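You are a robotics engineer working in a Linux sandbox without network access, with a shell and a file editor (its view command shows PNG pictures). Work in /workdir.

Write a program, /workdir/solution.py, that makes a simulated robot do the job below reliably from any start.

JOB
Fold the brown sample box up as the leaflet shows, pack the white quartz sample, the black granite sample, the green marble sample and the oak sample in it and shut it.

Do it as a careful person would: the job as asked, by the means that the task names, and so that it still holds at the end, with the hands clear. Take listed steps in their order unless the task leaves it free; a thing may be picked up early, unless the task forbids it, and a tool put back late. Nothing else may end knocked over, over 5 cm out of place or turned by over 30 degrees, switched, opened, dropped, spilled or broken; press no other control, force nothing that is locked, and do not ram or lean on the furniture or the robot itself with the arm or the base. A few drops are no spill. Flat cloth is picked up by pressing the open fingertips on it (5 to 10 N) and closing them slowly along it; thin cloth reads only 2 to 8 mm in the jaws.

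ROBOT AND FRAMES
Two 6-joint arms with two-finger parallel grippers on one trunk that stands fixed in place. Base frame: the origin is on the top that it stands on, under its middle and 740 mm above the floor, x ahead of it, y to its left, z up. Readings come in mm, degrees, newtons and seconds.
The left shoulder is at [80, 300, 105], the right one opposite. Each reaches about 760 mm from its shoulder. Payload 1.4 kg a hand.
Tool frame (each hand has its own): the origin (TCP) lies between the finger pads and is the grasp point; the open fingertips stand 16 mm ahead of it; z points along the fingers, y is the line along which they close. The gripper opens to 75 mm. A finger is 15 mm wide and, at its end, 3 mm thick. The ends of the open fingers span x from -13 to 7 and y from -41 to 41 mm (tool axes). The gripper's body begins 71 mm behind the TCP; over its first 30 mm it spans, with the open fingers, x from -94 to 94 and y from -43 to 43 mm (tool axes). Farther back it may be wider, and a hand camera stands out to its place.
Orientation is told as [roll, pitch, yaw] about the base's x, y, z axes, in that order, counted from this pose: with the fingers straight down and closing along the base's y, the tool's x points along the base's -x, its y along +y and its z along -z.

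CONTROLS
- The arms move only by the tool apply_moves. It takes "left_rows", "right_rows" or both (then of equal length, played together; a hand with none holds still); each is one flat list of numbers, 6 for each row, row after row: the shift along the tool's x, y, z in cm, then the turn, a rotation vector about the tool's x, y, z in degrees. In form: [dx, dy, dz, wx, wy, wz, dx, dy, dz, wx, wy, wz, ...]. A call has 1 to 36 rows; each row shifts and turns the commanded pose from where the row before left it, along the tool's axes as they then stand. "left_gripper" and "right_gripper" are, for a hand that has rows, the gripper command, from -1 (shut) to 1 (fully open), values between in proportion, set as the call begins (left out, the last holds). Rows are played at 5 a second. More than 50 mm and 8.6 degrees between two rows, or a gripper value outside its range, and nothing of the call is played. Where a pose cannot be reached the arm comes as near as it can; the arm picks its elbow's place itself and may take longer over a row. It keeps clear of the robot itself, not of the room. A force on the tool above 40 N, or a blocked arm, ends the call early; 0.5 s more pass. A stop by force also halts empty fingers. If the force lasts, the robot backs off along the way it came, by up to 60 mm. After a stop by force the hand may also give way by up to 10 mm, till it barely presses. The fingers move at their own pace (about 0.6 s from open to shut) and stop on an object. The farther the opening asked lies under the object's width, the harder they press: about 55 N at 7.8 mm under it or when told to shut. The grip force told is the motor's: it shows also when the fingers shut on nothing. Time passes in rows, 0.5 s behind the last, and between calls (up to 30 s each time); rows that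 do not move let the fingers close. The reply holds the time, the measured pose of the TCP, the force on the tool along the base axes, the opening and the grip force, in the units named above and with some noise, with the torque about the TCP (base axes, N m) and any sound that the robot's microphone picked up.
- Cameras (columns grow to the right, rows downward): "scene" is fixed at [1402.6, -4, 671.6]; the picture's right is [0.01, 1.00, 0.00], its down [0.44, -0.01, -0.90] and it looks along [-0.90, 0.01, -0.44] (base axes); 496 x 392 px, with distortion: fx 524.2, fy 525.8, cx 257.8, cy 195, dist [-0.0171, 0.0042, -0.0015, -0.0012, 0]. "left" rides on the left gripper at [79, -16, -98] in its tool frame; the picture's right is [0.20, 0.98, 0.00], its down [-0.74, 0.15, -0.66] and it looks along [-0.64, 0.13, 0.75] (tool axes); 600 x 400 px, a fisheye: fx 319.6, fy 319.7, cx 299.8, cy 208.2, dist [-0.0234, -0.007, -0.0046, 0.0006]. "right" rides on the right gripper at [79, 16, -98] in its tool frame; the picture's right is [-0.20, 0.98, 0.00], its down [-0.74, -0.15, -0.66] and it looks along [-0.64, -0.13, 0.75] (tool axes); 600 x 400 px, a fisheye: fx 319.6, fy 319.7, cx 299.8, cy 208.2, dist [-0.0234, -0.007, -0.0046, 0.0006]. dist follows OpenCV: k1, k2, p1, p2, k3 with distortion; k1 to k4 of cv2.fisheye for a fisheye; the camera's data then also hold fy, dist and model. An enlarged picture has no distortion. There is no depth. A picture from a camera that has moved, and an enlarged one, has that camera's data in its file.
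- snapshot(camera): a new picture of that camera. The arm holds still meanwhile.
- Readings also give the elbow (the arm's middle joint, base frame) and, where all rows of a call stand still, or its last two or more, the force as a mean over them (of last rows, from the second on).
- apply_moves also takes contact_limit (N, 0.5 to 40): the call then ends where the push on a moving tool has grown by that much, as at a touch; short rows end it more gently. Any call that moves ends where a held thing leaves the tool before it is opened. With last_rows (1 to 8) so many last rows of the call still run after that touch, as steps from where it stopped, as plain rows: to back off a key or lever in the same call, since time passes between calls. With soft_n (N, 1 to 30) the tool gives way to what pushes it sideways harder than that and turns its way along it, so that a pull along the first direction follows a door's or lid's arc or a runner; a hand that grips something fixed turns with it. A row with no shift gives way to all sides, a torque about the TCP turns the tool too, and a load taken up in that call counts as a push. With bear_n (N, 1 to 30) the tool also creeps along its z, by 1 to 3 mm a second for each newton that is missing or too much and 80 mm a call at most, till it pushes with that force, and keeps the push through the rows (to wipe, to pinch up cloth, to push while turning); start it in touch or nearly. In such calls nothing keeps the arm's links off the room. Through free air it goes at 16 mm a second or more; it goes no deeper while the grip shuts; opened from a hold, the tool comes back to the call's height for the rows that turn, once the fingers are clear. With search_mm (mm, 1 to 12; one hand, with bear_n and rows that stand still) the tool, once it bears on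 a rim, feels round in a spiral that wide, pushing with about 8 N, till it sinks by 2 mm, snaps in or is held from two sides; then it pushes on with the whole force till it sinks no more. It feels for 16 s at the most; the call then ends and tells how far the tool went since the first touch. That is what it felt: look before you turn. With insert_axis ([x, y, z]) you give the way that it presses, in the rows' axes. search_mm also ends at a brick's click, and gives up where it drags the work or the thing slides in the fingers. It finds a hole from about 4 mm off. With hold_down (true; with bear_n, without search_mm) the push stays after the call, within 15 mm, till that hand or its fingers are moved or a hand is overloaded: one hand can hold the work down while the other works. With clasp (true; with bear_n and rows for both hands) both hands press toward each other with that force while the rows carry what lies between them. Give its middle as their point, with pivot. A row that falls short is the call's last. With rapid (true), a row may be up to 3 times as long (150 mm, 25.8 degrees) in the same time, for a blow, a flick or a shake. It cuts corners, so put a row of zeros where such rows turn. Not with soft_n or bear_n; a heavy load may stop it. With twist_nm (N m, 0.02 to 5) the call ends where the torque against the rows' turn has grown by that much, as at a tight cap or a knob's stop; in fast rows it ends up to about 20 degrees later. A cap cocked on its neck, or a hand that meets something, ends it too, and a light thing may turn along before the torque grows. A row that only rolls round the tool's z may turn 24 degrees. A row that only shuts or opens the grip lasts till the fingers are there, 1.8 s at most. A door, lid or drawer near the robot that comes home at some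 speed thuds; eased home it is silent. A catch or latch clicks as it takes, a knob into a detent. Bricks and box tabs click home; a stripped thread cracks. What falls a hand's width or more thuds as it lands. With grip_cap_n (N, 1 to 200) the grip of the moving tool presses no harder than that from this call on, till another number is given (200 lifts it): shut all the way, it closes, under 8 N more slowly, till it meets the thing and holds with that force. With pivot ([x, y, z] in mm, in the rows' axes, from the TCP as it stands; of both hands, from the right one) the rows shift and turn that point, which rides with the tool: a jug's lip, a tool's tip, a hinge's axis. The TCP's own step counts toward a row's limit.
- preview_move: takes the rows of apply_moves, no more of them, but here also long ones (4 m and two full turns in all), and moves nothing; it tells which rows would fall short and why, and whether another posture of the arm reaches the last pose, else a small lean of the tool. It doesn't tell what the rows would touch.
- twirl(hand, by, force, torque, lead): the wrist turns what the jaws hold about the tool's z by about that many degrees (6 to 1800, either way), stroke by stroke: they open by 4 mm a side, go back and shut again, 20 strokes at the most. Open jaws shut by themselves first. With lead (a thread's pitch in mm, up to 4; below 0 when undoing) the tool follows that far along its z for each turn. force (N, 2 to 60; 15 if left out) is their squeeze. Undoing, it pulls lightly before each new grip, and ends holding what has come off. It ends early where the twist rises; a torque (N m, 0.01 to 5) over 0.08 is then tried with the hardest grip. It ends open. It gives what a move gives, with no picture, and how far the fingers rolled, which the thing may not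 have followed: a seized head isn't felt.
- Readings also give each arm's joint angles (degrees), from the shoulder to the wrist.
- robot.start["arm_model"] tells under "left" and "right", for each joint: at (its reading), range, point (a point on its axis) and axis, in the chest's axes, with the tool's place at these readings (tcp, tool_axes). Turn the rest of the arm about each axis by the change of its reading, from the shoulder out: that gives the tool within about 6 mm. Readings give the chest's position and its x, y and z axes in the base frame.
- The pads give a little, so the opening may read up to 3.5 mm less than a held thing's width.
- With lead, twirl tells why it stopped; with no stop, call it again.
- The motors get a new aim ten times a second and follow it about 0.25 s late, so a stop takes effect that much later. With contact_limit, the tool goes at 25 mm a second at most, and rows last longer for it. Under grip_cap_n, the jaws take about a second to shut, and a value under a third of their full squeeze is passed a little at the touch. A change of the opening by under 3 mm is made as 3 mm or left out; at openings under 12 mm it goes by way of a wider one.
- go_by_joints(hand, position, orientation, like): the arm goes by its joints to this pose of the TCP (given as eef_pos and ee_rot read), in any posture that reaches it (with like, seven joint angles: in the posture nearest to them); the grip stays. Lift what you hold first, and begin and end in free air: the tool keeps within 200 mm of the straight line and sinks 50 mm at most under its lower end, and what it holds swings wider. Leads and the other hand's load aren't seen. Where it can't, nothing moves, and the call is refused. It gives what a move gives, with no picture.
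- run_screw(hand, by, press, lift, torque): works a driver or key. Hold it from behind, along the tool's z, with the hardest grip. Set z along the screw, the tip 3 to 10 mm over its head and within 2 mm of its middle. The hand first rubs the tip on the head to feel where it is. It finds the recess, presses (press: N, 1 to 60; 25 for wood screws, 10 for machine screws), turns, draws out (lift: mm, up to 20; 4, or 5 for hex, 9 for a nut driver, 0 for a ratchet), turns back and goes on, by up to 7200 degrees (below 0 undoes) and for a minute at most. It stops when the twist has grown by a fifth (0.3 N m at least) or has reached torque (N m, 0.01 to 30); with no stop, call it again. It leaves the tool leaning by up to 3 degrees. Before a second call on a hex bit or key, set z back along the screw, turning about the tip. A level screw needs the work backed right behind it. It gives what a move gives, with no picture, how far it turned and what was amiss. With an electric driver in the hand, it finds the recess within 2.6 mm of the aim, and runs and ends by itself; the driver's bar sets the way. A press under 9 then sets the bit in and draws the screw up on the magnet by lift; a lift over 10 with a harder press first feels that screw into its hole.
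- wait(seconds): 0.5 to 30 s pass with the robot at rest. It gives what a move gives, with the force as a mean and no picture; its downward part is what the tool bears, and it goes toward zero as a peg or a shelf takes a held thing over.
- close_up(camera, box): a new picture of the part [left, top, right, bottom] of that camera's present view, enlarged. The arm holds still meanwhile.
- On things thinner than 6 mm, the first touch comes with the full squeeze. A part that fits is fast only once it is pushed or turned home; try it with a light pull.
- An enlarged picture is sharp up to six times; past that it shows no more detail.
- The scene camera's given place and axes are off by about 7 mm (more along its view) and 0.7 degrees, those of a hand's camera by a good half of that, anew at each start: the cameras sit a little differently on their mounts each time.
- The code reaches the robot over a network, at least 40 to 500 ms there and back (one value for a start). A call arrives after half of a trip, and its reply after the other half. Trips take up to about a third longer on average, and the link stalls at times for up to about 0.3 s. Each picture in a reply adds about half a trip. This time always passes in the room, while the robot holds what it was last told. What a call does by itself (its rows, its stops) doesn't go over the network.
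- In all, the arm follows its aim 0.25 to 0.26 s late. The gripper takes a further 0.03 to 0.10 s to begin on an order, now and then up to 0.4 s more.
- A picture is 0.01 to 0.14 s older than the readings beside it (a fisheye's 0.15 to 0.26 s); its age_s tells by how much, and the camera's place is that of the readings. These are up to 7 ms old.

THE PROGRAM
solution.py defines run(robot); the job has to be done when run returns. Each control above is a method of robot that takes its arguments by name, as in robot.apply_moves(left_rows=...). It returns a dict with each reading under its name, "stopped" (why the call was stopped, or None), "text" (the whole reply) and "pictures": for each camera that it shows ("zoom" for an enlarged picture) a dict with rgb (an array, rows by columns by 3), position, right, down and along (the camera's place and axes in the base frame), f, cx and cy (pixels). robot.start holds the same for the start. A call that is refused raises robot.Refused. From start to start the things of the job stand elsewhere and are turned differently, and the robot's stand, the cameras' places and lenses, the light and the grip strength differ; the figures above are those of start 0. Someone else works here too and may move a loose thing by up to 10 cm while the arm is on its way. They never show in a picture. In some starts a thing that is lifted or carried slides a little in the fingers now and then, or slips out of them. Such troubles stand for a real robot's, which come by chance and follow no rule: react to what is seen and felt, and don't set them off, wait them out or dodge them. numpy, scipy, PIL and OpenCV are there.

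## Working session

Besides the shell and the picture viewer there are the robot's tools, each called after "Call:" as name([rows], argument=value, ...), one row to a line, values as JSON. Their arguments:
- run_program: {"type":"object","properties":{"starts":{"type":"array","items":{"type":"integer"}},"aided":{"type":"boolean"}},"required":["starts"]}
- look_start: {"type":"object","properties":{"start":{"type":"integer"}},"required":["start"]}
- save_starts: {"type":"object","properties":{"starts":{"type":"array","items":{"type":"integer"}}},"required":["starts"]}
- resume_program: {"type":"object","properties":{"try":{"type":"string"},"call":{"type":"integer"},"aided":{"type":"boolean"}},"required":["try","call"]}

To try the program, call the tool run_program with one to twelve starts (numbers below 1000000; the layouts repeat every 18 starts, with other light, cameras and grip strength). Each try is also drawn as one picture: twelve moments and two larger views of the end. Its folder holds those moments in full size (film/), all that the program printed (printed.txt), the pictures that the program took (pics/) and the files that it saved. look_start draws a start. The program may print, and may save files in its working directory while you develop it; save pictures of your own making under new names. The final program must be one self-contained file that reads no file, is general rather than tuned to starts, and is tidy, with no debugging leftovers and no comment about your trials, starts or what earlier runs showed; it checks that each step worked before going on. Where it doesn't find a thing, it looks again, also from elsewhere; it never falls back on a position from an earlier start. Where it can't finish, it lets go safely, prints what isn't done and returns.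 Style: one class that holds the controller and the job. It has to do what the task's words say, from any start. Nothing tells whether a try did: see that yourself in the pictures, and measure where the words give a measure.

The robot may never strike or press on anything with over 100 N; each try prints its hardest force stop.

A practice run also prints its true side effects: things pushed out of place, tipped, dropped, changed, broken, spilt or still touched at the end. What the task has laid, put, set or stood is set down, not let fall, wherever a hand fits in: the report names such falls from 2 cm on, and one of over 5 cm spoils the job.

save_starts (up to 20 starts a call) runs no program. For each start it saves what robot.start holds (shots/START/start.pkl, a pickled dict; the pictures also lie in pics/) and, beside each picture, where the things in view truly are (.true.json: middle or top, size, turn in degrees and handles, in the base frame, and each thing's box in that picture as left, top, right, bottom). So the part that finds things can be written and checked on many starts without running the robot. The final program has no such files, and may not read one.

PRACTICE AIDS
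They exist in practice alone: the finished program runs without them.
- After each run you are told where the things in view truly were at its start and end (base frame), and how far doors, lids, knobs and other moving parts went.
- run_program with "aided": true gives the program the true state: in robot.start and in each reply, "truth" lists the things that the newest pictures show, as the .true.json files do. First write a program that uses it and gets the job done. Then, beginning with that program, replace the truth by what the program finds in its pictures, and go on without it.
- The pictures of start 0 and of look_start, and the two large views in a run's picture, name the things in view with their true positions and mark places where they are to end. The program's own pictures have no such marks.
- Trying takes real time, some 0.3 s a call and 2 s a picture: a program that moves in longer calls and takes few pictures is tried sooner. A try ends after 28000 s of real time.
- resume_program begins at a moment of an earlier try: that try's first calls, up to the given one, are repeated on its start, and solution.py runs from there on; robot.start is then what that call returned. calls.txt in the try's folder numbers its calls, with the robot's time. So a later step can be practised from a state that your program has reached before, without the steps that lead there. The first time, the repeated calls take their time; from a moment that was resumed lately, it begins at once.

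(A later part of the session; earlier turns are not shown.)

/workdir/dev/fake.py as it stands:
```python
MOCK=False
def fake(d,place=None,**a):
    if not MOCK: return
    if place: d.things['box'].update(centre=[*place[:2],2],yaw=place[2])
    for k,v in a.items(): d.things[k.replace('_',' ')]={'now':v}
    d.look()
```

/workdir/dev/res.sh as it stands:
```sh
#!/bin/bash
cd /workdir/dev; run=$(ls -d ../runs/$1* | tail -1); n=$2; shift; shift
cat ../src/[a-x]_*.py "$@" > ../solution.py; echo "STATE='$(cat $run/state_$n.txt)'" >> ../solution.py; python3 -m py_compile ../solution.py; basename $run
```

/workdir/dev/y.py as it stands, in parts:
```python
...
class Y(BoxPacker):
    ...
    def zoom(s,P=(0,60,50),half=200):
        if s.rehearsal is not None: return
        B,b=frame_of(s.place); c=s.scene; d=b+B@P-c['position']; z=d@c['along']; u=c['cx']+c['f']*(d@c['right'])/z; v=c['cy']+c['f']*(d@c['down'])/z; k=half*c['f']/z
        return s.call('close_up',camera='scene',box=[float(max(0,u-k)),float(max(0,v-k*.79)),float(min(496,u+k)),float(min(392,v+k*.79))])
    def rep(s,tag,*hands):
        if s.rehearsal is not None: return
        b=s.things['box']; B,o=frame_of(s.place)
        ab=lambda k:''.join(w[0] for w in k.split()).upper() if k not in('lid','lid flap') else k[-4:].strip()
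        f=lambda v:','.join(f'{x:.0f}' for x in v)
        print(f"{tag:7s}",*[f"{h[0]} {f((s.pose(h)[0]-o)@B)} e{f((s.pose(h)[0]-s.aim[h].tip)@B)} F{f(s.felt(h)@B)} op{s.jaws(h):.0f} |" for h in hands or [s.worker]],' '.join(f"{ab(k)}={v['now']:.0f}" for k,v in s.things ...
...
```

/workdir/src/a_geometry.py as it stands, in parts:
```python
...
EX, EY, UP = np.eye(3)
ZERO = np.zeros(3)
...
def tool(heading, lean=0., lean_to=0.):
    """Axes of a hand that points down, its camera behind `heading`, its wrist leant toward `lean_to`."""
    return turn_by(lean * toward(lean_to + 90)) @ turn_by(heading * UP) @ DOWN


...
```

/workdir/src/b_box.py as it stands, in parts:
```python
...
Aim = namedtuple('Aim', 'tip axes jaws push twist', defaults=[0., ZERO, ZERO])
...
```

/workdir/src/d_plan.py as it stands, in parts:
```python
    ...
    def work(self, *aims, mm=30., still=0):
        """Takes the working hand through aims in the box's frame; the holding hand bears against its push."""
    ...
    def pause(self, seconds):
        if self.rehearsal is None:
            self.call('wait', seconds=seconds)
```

View /workdir/pics/tmp.png

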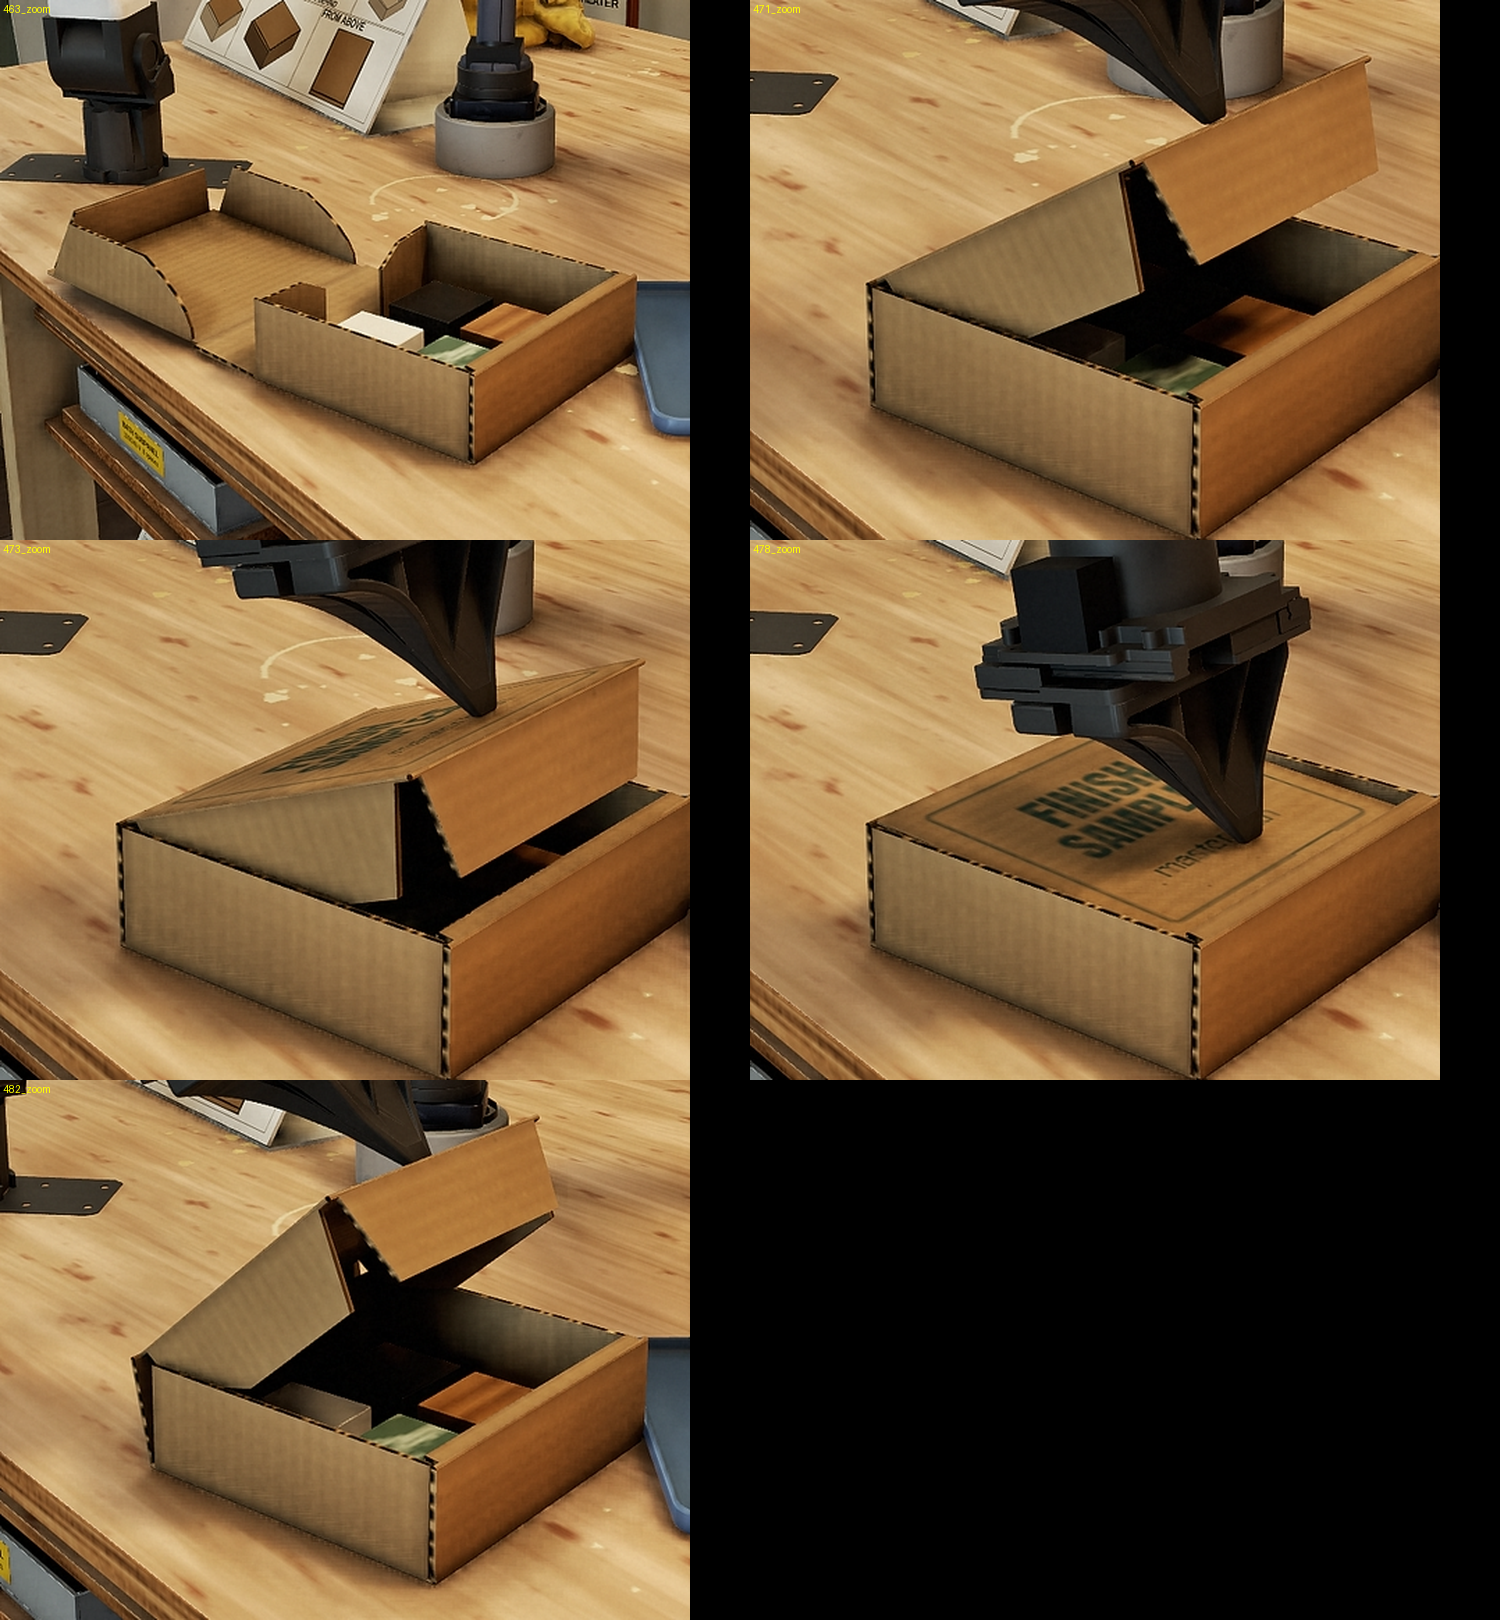

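View /workdir/pics/leaf.png

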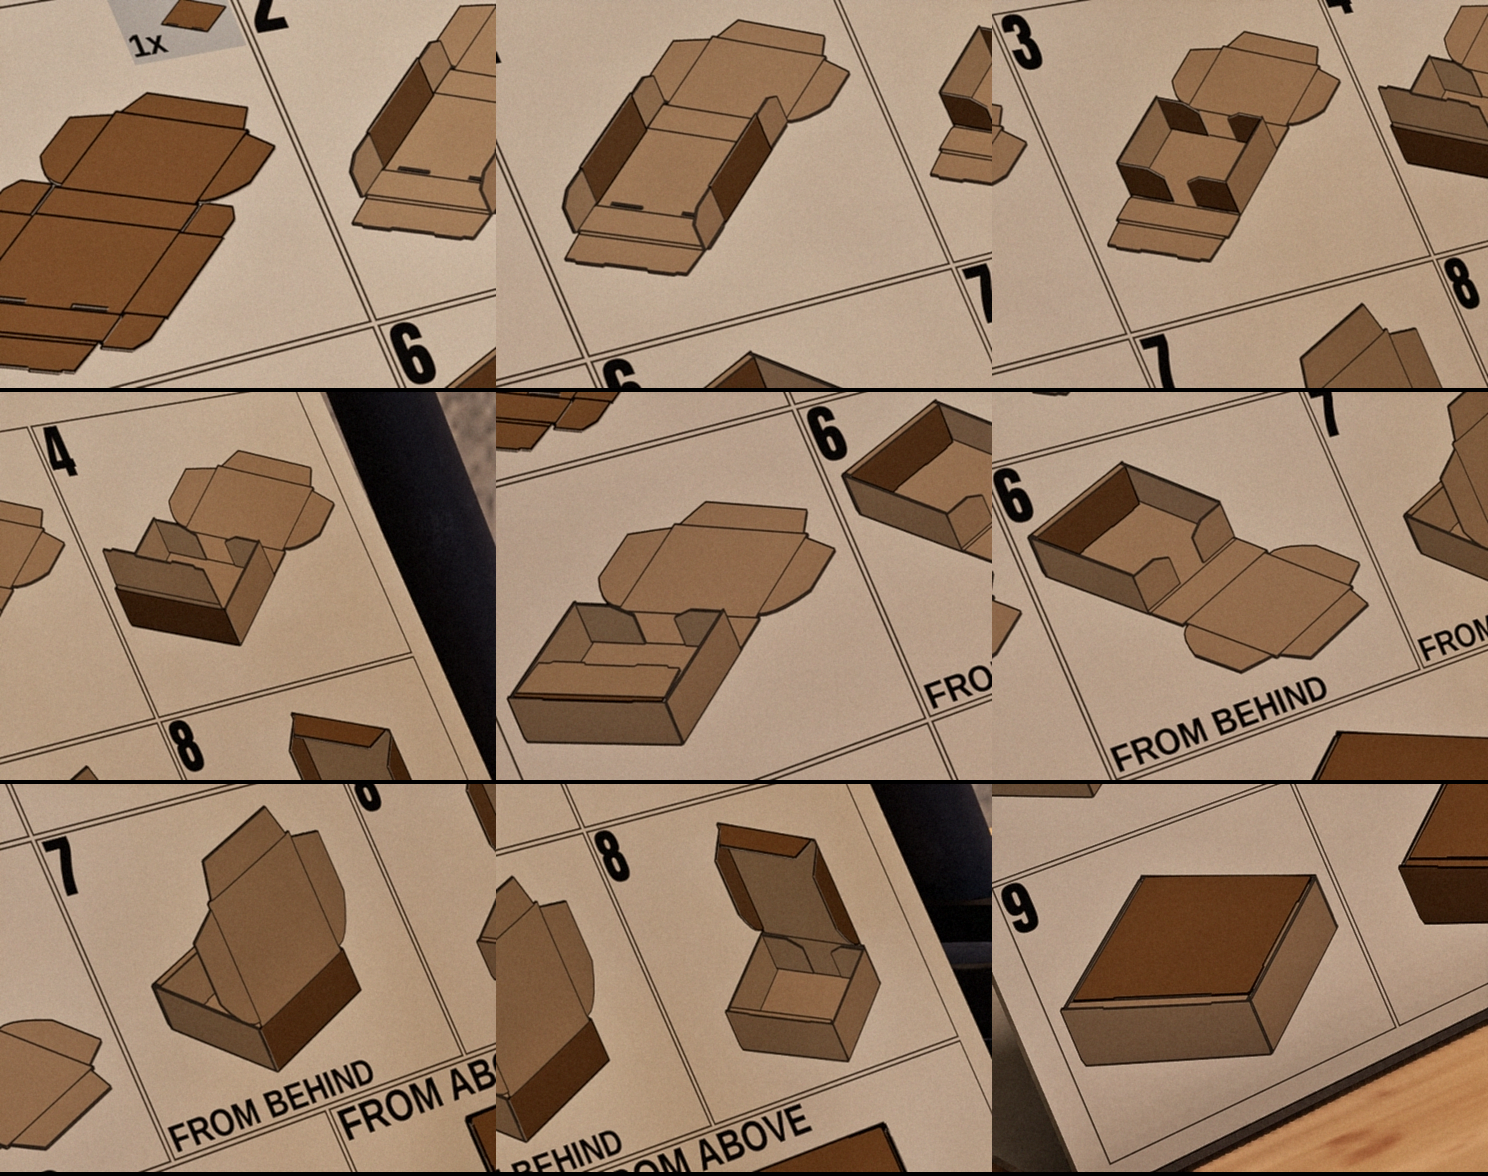

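```bash
cd /workdir/dev; cat > e26.py <<'E'
def run(robot):
    d=Y(robot); d.hide=('LFE','RFE','IW','WT','FW','LBE','RBE'); d.worker='right'
    R=tool(180,10,90)
    P=lambda y,z,push=ZERO:Aim(np.array([0,y,z]),R,0.,push)
    for n in (1,2,4,8):
        for i in range(n): d.pause(30)
        d.rep('held')
        d.work(P(-50,48),P(-48,70),P(-40,110),mm=8); d.pause(2); d.zoom((0,0,50),130); d.rep('off'); d.pause(10); d.zoom((0,0,50),130); d.rep('later')
        d.work(P(-48,70),P(-50,48),P(-50,48,-7*UP-2*EY),mm=8); d.rep('press')
E
./res.sh 052 408 y.py fake.py e26.py; python3 mock.py
```

```text
052_start6
Traceback (most recent call last):
  File "/workdir/dev/mock.py", line 31, in <module>
    g[sys.argv[1] if len(sys.argv)>1 else 'run'](m)
    ~~~~~~~~~~~~~~~~~~~~~~~~~~~~~~~~~~~~~~~~~~~~^^^
  File "solution.py", line 666, in run
    d.work(P(-50,48),P(-48,70),P(-40,110),mm=8); d.pause(2); d.zoom((0,0,50),130); d.rep('off'); d.pause(10); d.zoom((0,0,50),130); d.rep('later')
    ~~~~~~^^^^^^^^^^^^^^^^^^^^^^^^^^^^^^^^^^^^^
  File "solution.py", line 485, in work
    self.move(ways, mm, still)
    ~~~~~~~~~^^^^^^^^^^^^^^^^^
  File "solution.py", line 373, in move
    raise RuntimeError(f'the {hand} hand does not reach')
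RuntimeError: the right hand does not reach
```

Call:
resume_program(try="runs/052_start6", call=408, aided=true)

```text
start 6: the program crashed; ended at 836 s after 1 calls; force stops 0; side effects: sample box lid is still touched; picture: runs/053_start6/film.png
truly, at the start (base frame, mm): brown sample box middle [239.0, -90.0, 2.0], turned 73.0 degrees; white quartz sample middle [400.0, 159.0, 14.0], turned -176.0 degrees; brown sample box inside top [237.0, -89.0, 3.0], turned 73.0 degrees; black granite sample middle [308.0, 244.0, 14.0], turned -176.0 degrees; green marble sample middle [321.0, 148.0, 14.0], turned -168.0 degrees; oak sample middle [388.0, 254.0, 14.0], turned -175.0 degrees; blue sample tray middle [354.0, 201.0, 6.0], turned -172.0 degrees; brown sample box left front ear middle [307.0, -216.0, 2.0], turned to -0.0 degrees (shut 90.0, open 0.0); brown sample box inner wall middle [387.0, -135.0, 2.0], turned to -0.0 degrees (shut 90.0, open 0.0); brown sample box wall top middle [361.0, -127.0, 2.0], turned to -0.0 degrees (shut 90.0, open 0.0); brown sample box front wall middle [335.0, -119.0, 2.0], turned to -0.0 degrees (shut 90.0, open 0.0); brown sample box left side middle [209.0, -186.0, 2.0], turned to -0.0 degrees (shut 90.0, open 0.0); brown sample box right front ear middle [366.0, -24.0, 2.0], turned to -0.0 degrees (shut 90.0, open 0.0); brown sample box right side middle [268.0, 6.0, 2.0], turned to -0.0 degrees (shut 90.0, open 0.0); brown sample box left back ear middle [114.0, -157.0, 2.0], turned to 0.0 degrees (shut 90.0, open 0.0); brown sample box right back ear middle [172.0, 35.0, 2.0], turned to 0.0 degrees (shut 90.0, open 0.0)
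truly, at the end (base frame, mm): brown sample box middle [392.0, 20.0, 2.0], turned 148.0 degrees; white quartz sample middle [400.0, -22.0, 13.0], turned -119.0 degrees; brown sample box inside top [391.0, 19.0, 3.0], turned 148.0 degrees; black granite sample middle [351.0, 14.0, 13.0], turned -32.0 degrees; green marble sample middle [427.0, 28.0, 13.0], turned -121.0 degrees; oak sample middle [377.0, 59.0, 13.0], turned 149.0 degrees; brown sample box wall top middle [430.0, 83.0, 50.0], turned to 83.6 degrees (shut 90.0, open 0.0); brown sample box lid middle [389.0, 16.0, 46.0], turned to 92.7 degrees (shut 90.0, open 0.0); brown sample box lid flap middle [423.0, 72.0, 23.0], turned to 103.7 degrees (shut 90.0, open 0.0); brown sample box inner wall middle [428.0, 80.0, 27.0], turned to 95.4 degrees (shut 90.0, open 0.0); brown sample box front wall middle [432.0, 86.0, 26.0], turned to 89.4 degrees (shut 90.0, open 0.0); brown sample box right lid wing middle [329.0, 56.0, 27.0], turned to 91.0 degrees (shut 90.0, open 0.0); brown sample box right side middle [327.0, 60.0, 26.0], turned to 91.0 degrees (shut 90.0, open 0.0); brown sample box left lid wing middle [451.0, -19.0, 27.0], turned to 92.9 degrees (shut 90.0, open 0.0); brown sample box left side middle [456.0, -20.0, 26.0], turned to 91.0 degrees (shut 90.0, open 0.0); brown sample box back wall middle [351.0, -45.0, 26.0], turned to 90.5 degrees (shut 90.0, open 0.0)
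truly, parts that move: brown sample box left front ear turns from 90 (shut) to 0 (open) degrees: -0 at the start, -0 to 89.6 on the way, 89.6 at the end; brown sample box inner wall turns from 90 (shut) to 0 (open) degrees: -0 at the start, -0 to 95.5 on the way, 95.4 at the end; brown sample box wall top turns from 90 (shut) to 0 (open) degrees: -0 at the start, -0 to 83.6 on the way, 83.6 at the end; brown sample box front wall turns from 90 (shut) to 0 (open) degrees: -0 at the start, -0 to 89.4 on the way, 89.4 at the end; brown sample box left side turns from 90 (shut) to 0 (open) degrees: -0 at the start, -0 to 91.1 on the way, 91 at the end; brown sample box right front ear turns from 90 (shut) to 0 (open) degrees: -0 at the start, -0 to 89.6 on the way, 89.6 at the end; brown sample box right side turns from 90 (shut) to 0 (open) degrees: -0 at the start, -0 to 91.1 on the way, 91 at the end; brown sample box left back ear turns from 90 (shut) to 0 (open) degrees: 0 at the start, 0 to 90.1 on the way, 90.1 at the end
held    r 1,-34,40 e-2,-7,-12 F-0,-0,-8 op0 | LS=91 RS=91 BW=90 lid=93 RLW=91 LLW=93 flap=104 | 392 20 2 148 0 
Traceback (most recent call last):
  File "solution.py", line 666, in run
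    d.work(P(-50,48),P(-48,70),P(-40,110),mm=8); d.pause(2); d.zoom((0,0,50),130); d.rep('off'); d.pause(10); d.zoom((0,0,50),130); d.rep('later')
    ~~~~~~^^^^^^^^^^^^^^^^^^^^^^^^^^^^^^^^^^^^^
  File "solution.py", line 485, in work
    self.move(ways, mm, still)
    ~~~~~~~~~^^^^^^^^^^^^^^^^^
  File "solution.py", line 373, in move
    raise RuntimeError(f'the {hand} hand does not reach')
RuntimeError: the right hand does not reach
```

```bash
cd /workdir/dev; sed -i 's/R=tool(180,10,90)/R=tool(180,22,90)/; s/P(-50,48)/P(-30,48)/g; s/P(-48,70)/P(-28,70)/g; s/P(-40,110)/P(-20,110)/; s/P(-50,48,/P(-30,48,/' e26.py; ./res.sh 052 408 y.py fake.py e26.py; python3 mock.py && echo ok
```

```text
052_start6
ok
```

Call:
resume_program(try="runs/052_start6", call=408, aided=true)

```text
start 6: the program ran to its end; ended at 1345 s after 39 calls; force stops 0; side effects: sample box lid is still touched; picture: runs/054_start6/film.png
truly, at the start (base frame, mm): brown sample box middle [239.0, -90.0, 2.0], turned 73.0 degrees; white quartz sample middle [400.0, 159.0, 14.0], turned -176.0 degrees; brown sample box inside top [237.0, -89.0, 3.0], turned 73.0 degrees; black granite sample middle [308.0, 244.0, 14.0], turned -176.0 degrees; green marble sample middle [321.0, 148.0, 14.0], turned -168.0 degrees; oak sample middle [388.0, 254.0, 14.0], turned -175.0 degrees; blue sample tray middle [354.0, 201.0, 6.0], turned -172.0 degrees; brown sample box left front ear middle [307.0, -216.0, 2.0], turned to -0.0 degrees (shut 90.0, open 0.0); brown sample box inner wall middle [387.0, -135.0, 2.0], turned to -0.0 degrees (shut 90.0, open 0.0); brown sample box wall top middle [361.0, -127.0, 2.0], turned to -0.0 degrees (shut 90.0, open 0.0); brown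 sample box front wall middle [335.0, -119.0, 2.0], turned to -0.0 degrees (shut 90.0, open 0.0); brown sample box left side middle [209.0, -186.0, 2.0], turned to -0.0 degrees (shut 90.0, open 0.0); brown sample box right front ear middle [366.0, -24.0, 2.0], turned to -0.0 degrees (shut 90.0, open 0.0); brown sample box right side middle [268.0, 6.0, 2.0], turned to -0.0 degrees (shut 90.0, open 0.0); brown sample box left back ear middle [114.0, -157.0, 2.0], turned to 0.0 degrees (shut 90.0, open 0.0); brown sample box right back ear middle [172.0, 35.0, 2.0], turned to 0.0 degrees (shut 90.0, open 0.0)
truly, at the end (base frame, mm): brown sample box middle [392.0, 21.0, 2.0], turned 148.0 degrees; white quartz sample middle [400.0, -21.0, 13.0], turned -119.0 degrees; brown sample box inside top [391.0, 20.0, 3.0], turned 148.0 degrees; black granite sample middle [351.0, 15.0, 13.0], turned -32.0 degrees; green marble sample middle [428.0, 29.0, 13.0], turned -121.0 degrees; oak sample middle [378.0, 60.0, 13.0], turned 149.0 degrees; brown sample box lid middle [389.0, 16.0, 46.0], turned to 94.0 degrees (shut 90.0, open 0.0); brown sample box wall top middle [431.0, 84.0, 50.0], turned to 83.7 degrees (shut 90.0, open 0.0); brown sample box lid flap middle [423.0, 72.0, 23.0], turned to 103.5 degrees (shut 90.0, open 0.0); brown sample box inner wall middle [429.0, 81.0, 27.0], turned to 95.4 degrees (shut 90.0, open 0.0); brown sample box front wall middle [432.0, 87.0, 26.0], turned to 89.4 degrees (shut 90.0, open 0.0); brown sample box right front ear middle [390.0, 109.0, 26.0], turned to 89.6 degrees (shut 90.0, open 0.0); brown sample box right lid wing middle [329.0, 56.0, 27.0], turned to 89.8 degrees (shut 90.0, open 0.0); brown sample box right side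 middle [327.0, 61.0, 26.0], turned to 89.8 degrees (shut 90.0, open 0.0); brown sample box left lid wing middle [451.0, -19.0, 27.0], turned to 90.9 degrees (shut 90.0, open 0.0); brown sample box left side middle [457.0, -19.0, 26.0], turned to 89.9 degrees (shut 90.0, open 0.0)
truly, parts that move: brown sample box left front ear turns from 90 (shut) to 0 (open) degrees: -0 at the start, -0 to -0 on the way, -0 at the end; brown sample box inner wall turns from 90 (shut) to 0 (open) degrees: -0 at the start, -0 to 95.5 on the way, 95.4 at the end; brown sample box wall top turns from 90 (shut) to 0 (open) degrees: -0 at the start, -0 to 83.7 on the way, 83.7 at the end; brown sample box front wall turns from 90 (shut) to 0 (open) degrees: -0 at the start, -0 to 89.4 on the way, 89.4 at the end; brown sample box left side turns from 90 (shut) to 0 (open) degrees: -0 at the start, -0 to 91.1 on the way, 89.9 at the end; brown sample box right front ear turns from 90 (shut) to 0 (open) degrees: -0 at the start, -0 to 89.6 on the way, 89.6 at the end; brown sample box right side turns from 90 (shut) to 0 (open) degrees: -0 at the start, -0 to 91 on the way, 89.8 at the end; brown sample box left back ear turns from 90 (shut) to 0 (open) degrees: 0 at the start, 0 to 0 on the way, 0 at the end
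held    r 1,-34,40 e-2,-7,-12 F-0,-0,-8 op0 | LS=91 RS=91 BW=90 lid=93 RLW=91 LLW=93 flap=104 | 392 20 2 148 0 
off     r 2,-19,107 e2,1,-3 F-0,0,1 op0 | LS=91 RS=91 BW=84 lid=67 RLW=91 LLW=93 flap=100 | 392 20 2 148 0 
later   r 1,-19,108 e1,1,-2 F-0,0,1 op0 | LS=91 RS=91 BW=84 lid=67 RLW=91 LLW=93 flap=100 | 392 20 2 148 0 
press   r -1,-31,42 e-1,-1,-6 F-0,-1,-5 op0 | LS=91 RS=91 BW=88 lid=95 RLW=90 LLW=93 flap=103 | 392 20 2 148 0 
held    r -1,-31,42 e-1,-1,-6 F-0,-1,-5 op0 | LS=91 RS=91 BW=89 lid=94 RLW=90 LLW=92 flap=104 | 392 21 2 148 0 
off     r 2,-18,106 e2,2,-4 F-0,0,1 op0 | LS=91 RS=91 BW=84 lid=67 RLW=90 LLW=92 flap=100 | 392 21 2 148 0 
later   r 1,-18,107 e1,2,-3 F-0,0,1 op0 | LS=91 RS=91 BW=84 lid=67 RLW=90 LLW=92 flap=100 | 392 21 2 148 0 
press   r -1,-31,42 e-1,-1,-6 F0,-1,-5 op0 | LS=91 RS=91 BW=89 lid=94 RLW=90 LLW=92 flap=102 | 392 21 2 148 0 
held    r -1,-31,42 e-1,-1,-6 F-0,-1,-5 op0 | LS=90 RS=90 BW=89 lid=94 RLW=90 LLW=91 flap=104 | 392 21 2 148 0 
off     r 2,-19,106 e2,1,-4 F-0,1,1 op0 | LS=90 RS=90 BW=84 lid=68 RLW=90 LLW=91 flap=100 | 392 21 2 148 0 
later   r 2,-19,106 e2,1,-4 F-0,0,1 op0 | LS=90 RS=90 BW=84 lid=67 RLW=90 LLW=91 flap=100 | 392 21 2 148 0 
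press   r -0,-29,42 e-0,1,-6 F-0,-1,-5 op0 | LS=90 RS=90 BW=88 lid=95 RLW=90 LLW=91 flap=104 | 392 21 2 148 0 
held    r -0,-30,42 e-0,0,-6 F-0,-1,-5 op0 | LS=90 RS=90 BW=88 lid=95 RLW=90 LLW=91 flap=104 | 392 21 2 148 0 
off     r 2,-20,106 e2,0,-4 F-0,0,1 op0 | LS=90 RS=90 BW=84 lid=68 RLW=90 LLW=91 flap=100 | 392 21 2 148 0 
later   r 2,-20,107 e2,0,-3 F-0,0,1 op0 | LS=90 RS=90 BW=84 lid=67 RLW=90 LLW=91 flap=100 | 392 21 2 148 0 
press   r -0,-31,42 e-0,-1,-6 F-0,-1,-5 op0 | LS=90 RS=90 BW=89 lid=94 RLW=90 LLW=91 flap=104 | 392 21 2 148 0
```

```bash
cd /workdir; for r in runs/0[0-5]*; do echo "$r $(stat -c %y $r/solution.py 2>/dev/null | cut -c12-19) $(stat -c %y $r/printed.txt 2>/dev/null| cut -c12-19) $(tail -1 $r/calls.txt 2>/dev/null | cut -c1-60)"; done; grep -l "fold(d" runs/*/solution.py
```

```text
runs/002_start14 22:22:11 22:22:15 6 1.3 s close_up
runs/003_start13 22:23:11 22:23:11 3 0.3 s close_up
runs/003_start2 22:23:13 22:23:13 11 1.9 s close_up
runs/004_start1 22:25:34 22:26:14 35 38.4 s close_up
runs/005_start6 23:35:53 23:36:49 49 55.7 s wait
runs/006_start6 23:38:07 23:39:20 36 81.9 s wait
runs/007_start14 23:40:28 23:40:50 23 19.3 s go_by_joints
runs/008_start1 23:43:49 23:43:50 
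runs/009_start1 23:44:24 23:44:24 88 88.1 s go_by_joints
runs/009_start11 23:44:25 23:45:34 88 69.3 s go_by_joints
runs/010_start6 23:48:12 23:49:31 39 78.2 s wait
runs/011_start6 00:01:04 00:02:27 46 96.7 s wait
runs/012_start6 00:05:48 00:06:33 27 53.1 s wait
runs/013_start6 00:07:47 00:08:51 44 72.0 s apply_moves
runs/014_start6 00:10:57 00:11:54 44 70.9 s apply_moves
runs/015_start6 00:36:08 00:36:34 24 29.8 s wait
runs/016_start6 00:37:12 00:37:13 46 58.8 s wait
runs/017_start6 00:40:10 00:40:37 24 25.1 s close_up
runs/018_start6 00:41:56 00:43:14 42 52.0 s apply_moves
runs/019_start6 00:44:59 00:46:05 40 46.4 s apply_moves
runs/020_start6 00:50:58 00:52:44 58 74.7 s apply_moves
runs/021_start6 00:55:05 00:56:43 44 63.0 s apply_moves
runs/022_start6 00:58:09 01:00:05 96 118.3 s apply_moves
runs/023_start6 01:10:21 01:10:40 7 13.8 s apply_moves
runs/024_start6 01:11:44 01:11:58 7 12.5 s apply_moves
runs/025_start6 01:13:01 01:13:53 33 54.1 s close_up
runs/026_start6 01:16:19 01:16:56 34 54.8 s close_up
runs/027_start6 01:18:02 01:18:42 34 51.6 s close_up
runs/028_start6 01:22:51 01:23:31 33 50.9 s close_up
runs/029_start6 01:50:52 01:52:01 43 68.5 s close_up
runs/030_start6 01:53:02 01:55:18 71 145.2 s apply_moves
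runs/031_start6 01:57:19 01:59:39 94 183.0 s close_up
runs/032_start6 02:00:51 02:04:15 128 234.9 s close_up
runs/033_start6 02:06:12 02:07:16 68 117.3 s close_up
runs/034_start6 02:10:09 02:12:49 99 190.2 s close_up
runs/035_start6 02:14:26 02:15:41 143 254.9 s close_up
runs/036_start6 02:16:44 02:17:08 144 254.6 s close_up
runs/037_start6 02:18:36 02:19:06 148 261.9 s close_up
runs/038_start6 02:20:06 02:20:52 157 276.1 s close_up
runs/039_start6 02:23:44 02:25:53 219 377.9 s close_up
runs/040_start6 02:28:57 02:30:27 218 377.3 s close_up
runs/041_start6 02:34:10 02:35:00 187 339.7 s apply_moves
runs/042_start6 02:36:36 02:37:23 185 335.4 s apply_moves
runs/043_start6 02:39:22 02:44:44 700 120.6 s preview_move
runs/044_start6 02:47:33 02:47:33 640 298.9 s preview_move
runs/045_start6 03:12:32 03:12:34 174 309.7 s apply_moves
runs/046_start6 03:13:19 03:16:56 254 491.9 s apply_moves
runs/047_start6 03:22:07 03:24:29 235 452.3 s apply_moves
runs/048_start6 03:25:43 03:29:47 300 598.8 s close_up
runs/049_start6 03:32:27 03:40:50 364 728.0 s close_up
runs/050_start6 03:43:07 03:45:59 383 759.5 s apply_moves
runs/051_start6 03:47:26 03:48:41 396 790.2 s apply_moves
runs/052_start6 03:51:52 03:53:45 411 811.9 s close_up
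runs/053_start6 03:55:45 03:56:51 409 835.5 s wait
runs/054_start6 04:00:10 04:13:51 447 1345.0 s apply_moves
runs/039_start6/solution.py
runs/040_start6/solution.py
```

```bash
cd /workdir; grep -h "fold(d" runs/039_start6/solution.py runs/040_start6/solution.py; cut -c1-170 runs/040_start6/printed.txt | head -50; echo; cut -c1-170 runs/048_start6/printed.txt | tail -48
```

```text
def fold(d,h,g,xy,out,L,hxy,push,F=15,ln=4.5,w=40,T0=5.9,hlean=25,hturn=0,wait=0,flip=0):
    fold(d,'right','left',(-71.8,205),180,39.2,(20,205),OVER); d.mark('lw')
    fold(d,'left','right',(71.8,205),0,39.2,(-20,205),OVER); d.mark('rw'); d.zoom(d.W(0,200,0),150)
def fold(d,h,g,xy,out,L,hxy,push,F=15,ln=4.5,w=40,T0=5.9,hlean=25,hturn=0,wait=0,flip=0):
    fold(d,'right','left',(-71.8,205),180,39.2,(58,195),OVER,hlean=30); d.mark('lw')
    fold(d,'left','right',(71.8,205),0,39.2,(-58,175),OVER,hlean=25); d.mark('rw'); d.zoom(d.W(0,200,0),150)
load   319s LS=89 RS=89 LBE=74 RBE=68 | 384 -61 2 83 0 pad 33.1 1.4 op 41.2 F [15.5  0.8 -5.4]
th15   320s LS=89 RS=89 LBE=74 RBE=68 LLW=9 | 383 -62 2 82 1 pad 30.9 9.2 op 41.2 F [14.5  0.4  2.6]
th36   322s LS=89 RS=89 LBE=74 RBE=68 RLW=2 LLW=18 | 383 -62 4 82 2 pad 28.6 17.4 op 41.2 F [15.2  0.1  1.2]
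let    324s LS=89 RS=89 LBE=74 RBE=68 RLW=2 LLW=4 | 383 -61 2 82 0 pad 46.6 13.5 op 40.0 F [0.1 0.  0.5]
load   326s LS=89 RS=89 LBE=74 RBE=68 RLW=2 LLW=4 | 384 -61 2 82 0 pad 32.0 3.0 op 40.9 F [11.4  1.  -2.7]
th25   328s LS=89 RS=89 LBE=74 RBE=68 RLW=2 LLW=18 | 383 -61 3 82 1 pad 29.1 16.7 op 41.2 F [11.8  1.   1.9]
th45   329s LS=89 RS=89 LBE=74 RBE=68 RLW=4 LLW=19 | 383 -60 7 82 4 pad 28.7 25.1 op 40.9 F [10.   0.9  0.7]
th60   330s LS=89 RS=89 LBE=74 RBE=68 RLW=5 LLW=19 | 383 -60 8 82 5 pad 28.2 27.6 op 40.6 F [8.9 1.1 0.8]
th85   332s LS=89 RS=89 LBE=74 RBE=68 RLW=5 LLW=21 | 383 -60 8 82 5 pad 27.4 27.9 op 40.6 F [9.3 1.6 0.7]
free   333s LS=89 RS=89 LBE=74 RBE=68 LLW=6 | 384 -59 2 83 0 pad 25.5 54.6 op 40.0 F [0.1 0.2 1.1]
push   338s LS=89 RS=89 LBE=74 RBE=68 LLW=6 | 384 -59 2 83 0 pad -14.2 31.8 op 0.0 F [ 0.3  0.2 -0.2]
push   339s LS=89 RS=89 LBE=74 RBE=68 LLW=6 | 384 -59 2 83 0 pad -36.6 26.0 op 0.0 F [ 0.  -0.2  0.3]
push   340s LS=89 RS=89 LBE=74 RBE=68 LLW=6 | 384 -59 2 83 0 pad -31.6 11.4 op 0.0 F [-0.1 -0.1 -0.1]
push   341s LS=89 RS=89 LBE=74 RBE=68 LLW=6 | 384 -59 2 83 0 pad -25.7 4.7 op 0.0 F [-0.  -0.  -0.3]
off    344s LS=89 RS=89 LBE=74 RBE=68 LLW=6 | 384 -59 2 83 0 pad 29.1 89.6 op 0.0 F [-0.4 -0.4  2.1]
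MARK lw 195
load   352s LS=89 RS=89 LBE=74 RBE=68 LLW=6 | 385 -57 2 83 0 pad 36.3 0.1 op 41.5 F [-15.9  -0.3  -6.4]
th15   353s LS=89 RS=89 LBE=74 RBE=68 RLW=9 LLW=6 | 383 -52 2 85 1 pad 30.8 7.9 op 41.2 F [-14.3  -2.    1.9]
th36   355s LS=89 RS=89 LBE=74 RBE=68 RLW=13 LLW=6 | 383 -52 4 86 2 pad 29.6 13.6 op 41.5 F [-14.9  -2.4   1.4]
let    357s LS=89 RS=89 LBE=74 RBE=68 LLW=6 | 383 -52 2 85 0 pad 45.6 10.2 op 40.0 F [ 0.3 -0.2  1.5]
load   360s LS=89 RS=89 LBE=74 RBE=68 LLW=6 | 383 -52 2 86 0 pad 31.8 1.2 op 40.9 F [-11.   -0.4  -2.6]
th25   361s LS=89 RS=89 LBE=74 RBE=68 LLW=6 | 381 -50 2 87 0 pad -37.4 35.0 op 40.0 F [-1.   0.2  1.4]
th45   362s LS=89 RS=89 LBE=74 RBE=68 LLW=6 | 381 -50 2 87 0 pad -36.3 39.0 op 40.0 F [ 0.  -0.1 -0.4]
th60   364s LS=89 RS=89 LBE=74 RBE=68 LLW=6 | 381 -50 2 87 0 pad -30.2 36.1 op 40.0 F [-0.1  0.  -0.4]
th85   365s LS=89 RS=89 LBE=74 RBE=68 LLW=6 | 381 -50 2 87 0 pad -35.9 30.6 op 40.0 F [ 0.2 -0.   0.2]
free   366s LS=89 RS=89 LBE=74 RBE=68 LLW=6 | 381 -50 2 87 0 pad 24.5 51.5 op 40.0 F [ 0.4 -0.4  1.8]
push   371s LS=89 RS=89 LBE=74 RBE=68 LLW=6 | 381 -50 2 87 0 pad -13.7 30.9 op 0.0 F [-0.2  0.  -0.6]
push   372s LS=89 RS=89 LBE=74 RBE=68 LLW=6 | 381 -50 2 87 0 pad -36.0 25.0 op 0.0 F [-0.2  0.  -1. ]
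push   373s LS=89 RS=89 LBE=74 RBE=68 LLW=6 | 381 -50 2 87 0 pad -32.6 9.7 op 0.0 F [ 0.1  0.1 -1. ]
push   374s LS=89 RS=89 LBE=74 RBE=68 LLW=6 | 381 -50 2 87 0 pad -29.0 3.5 op 0.0 F [ 0.1  0.2 -1.4]
off    377s LS=89 RS=89 LBE=74 RBE=68 LLW=6 | 382 -49 2 86 0 pad 30.2 88.0 op 0.0 F [ 0.1 -0.1  1.4]
MARK rw 217

DO shift_box left {'way': 1, 'lean': 35, 'to': (400, -40, 110)} room 51
slid    l 75,-101,22 e-3,-0,-1 F1,0,1 op9 |  | 398 -43 2 109 0 
DO raise_back left {'way': 1, 'lean': 50} room 14
grip    l 15,-74,24 e-0,-1,2 F-1,-0,-1 op9 |  | 398 -43 2 109 0 
tilt    l 14,-56,73 e-1,0,4 F-1,-1,-1 op9 | BW=14 | 393 -46 28 109 18 
tilt    l 12,-13,124 e-3,1,6 F-1,-1,-1 op9 | BW=42 | 376 -54 55 109 43 
tilt    l 13,101,154 e-2,2,7 F0,-0,-1 op9 | BW=88 lid=2 | 328 -73 80 108 90 
down    l 14,-74,24 e-1,-1,3 F-0,0,-1 op9 | BW=38 lid=2 | 398 -45 2 109 0 
off     l 14,-74,69 e-1,-1,-3 F1,0,1 op36 | BW=38 lid=2 | 398 -45 2 109 0 
DO shift_box left {'way': 1, 'lean': 20, 'to': (405, -25, 145)} room 52
slid    l 73,-61,21 e1,2,-2 F0,-0,1 op9 | BW=38 | 403 -25 2 145 0 
MARK raised 239
DO fold_wing right {'sx': -1, 'rise': 44, 'tau': 15, 'end': 142} room 40
at      r -96,196,93 e-1,1,1 F0,-1,-1 op40 | BW=38 | 403 -25 2 145 0 
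grip    r -95,196,92 e-0,1,-1 F0,-1,0 op2 | BW=38 lid=-5 | 403 -25 2 145 0 
roll    r -75,169,119 e-4,1,-3 F0,0,2 op2 | BW=38 lid=-3 LLW=89 | 403 -25 2 145 0 
roll    r -61,172,118 e-4,0,-0 F1,-0,1 op2 | BW=38 lid=-2 LLW=130 | 403 -25 2 145 0 
roll    r -58,175,116 e-4,1,0 F1,-0,1 op2 | BW=38 lid=-2 LLW=141 flap=-8 | 403 -25 2 145 0 
held    r -58,175,116 e-4,1,0 F1,-0,1 op2 | BW=38 lid=-2 LLW=141 flap=-8 | 403 -25 2 145 0 
open    r -75,183,109 e-4,2,-2 F1,-1,1 op24 | BW=38 lid=-3 LLW=84 | 402 -25 2 145 0 
off     r -72,215,153 e-1,-1,-1 F0,0,1 op24 | BW=38 lid=-3 LLW=84 | 402 -25 2 145 0 
DO fold_wing right {'sx': 1, 'rise': 44, 'tau': 15, 'end': 150} room 27
at      r 95,194,97 e0,1,2 F-2,-5,-2 op40 | BW=40 lid=-3 LLW=84 | 402 -25 2 145 0 
grip    r 95,194,96 e0,1,1 F-1,-3,-2 op2 | BW=40 LLW=84 | 402 -25 2 145 0 
roll    r 71,165,122 e-0,-2,-2 F1,1,2 op2 | BW=40 RLW=89 LLW=84 | 402 -25 2 145 0 
roll    r 55,169,119 e-2,-1,-0 F1,-0,0 op2 | BW=40 RLW=130 LLW=84 flap=-2 | 403 -27 2 146 0 
roll    r 49,178,114 e-3,4,-1 F2,-3,-1 op2 | BW=40 lid=-4 RLW=142 LLW=84 flap=-14 | 403 -26 3 146 1 
held    r 50,178,114 e-2,3,-1 F2,-3,-1 op2 | BW=40 lid=-4 RLW=143 LLW=84 flap=-13 | 403 -26 3 145 1 
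open    r 70,179,112 e-1,0,-1 F1,0,1 op24 | BW=40 lid=-3 RLW=85 LLW=84 | 403 -27 2 145 0 
off     r 71,212,157 e0,-0,-0 F-0,0,0 op24 | BW=40 lid=-3 RLW=85 LLW=84 | 403 -27 2 145 0 
MARK wings 280
DO fold_flap right {'way': -1, 'tau': 0, 'low': 4, 'end': 112} room 20
at      r 5,237,131 e0,-1,2 F-0,-0,-1 op40 | BW=40 lid=-3 RLW=85 LLW=84 | 403 -27 2 145 0 
grip    r 5,237,131 e-0,-1,2 F0,-1,-1 op2 | BW=40 RLW=85 LLW=84 flap=-2 | 403 -27 2 145 0 
roll    r 7,259,83 e2,1,2 F-0,0,-2 op2 | BW=40 RLW=85 LLW=84 flap=56 | 403 -26 2 145 0 
roll    r 9,267,49 e4,5,2 F-1,0,-1 op2 | BW=40 RLW=85 LLW=84 flap=92 | 403 -27 2 145 0 
roll    r 10,268,35 e5,7,5 F-1,0,-2 op2 | BW=40 RLW=85 LLW=84 flap=109 | 403 -27 2 145 0 
held    r 10,267,35 e5,7,5 F-1,0,-2 op2 | BW=40 RLW=85 LLW=84 flap=109 | 403 -26 2 145 0 
open    r 6,259,84 e1,1,2 F-0,-1,-2 op44 | BW=40 RLW=85 LLW=84 flap=58 | 403 -26 2 145 0 
off     r 7,248,173 e2,-1,-2 F-0,1,2 op44 | BW=22 RLW=85 LLW=84 flap=58 | 403 -26 2 145 0 
MARK flap 300
DO pinch_flap right {'way': -1, 'tau': 20} room -20
```

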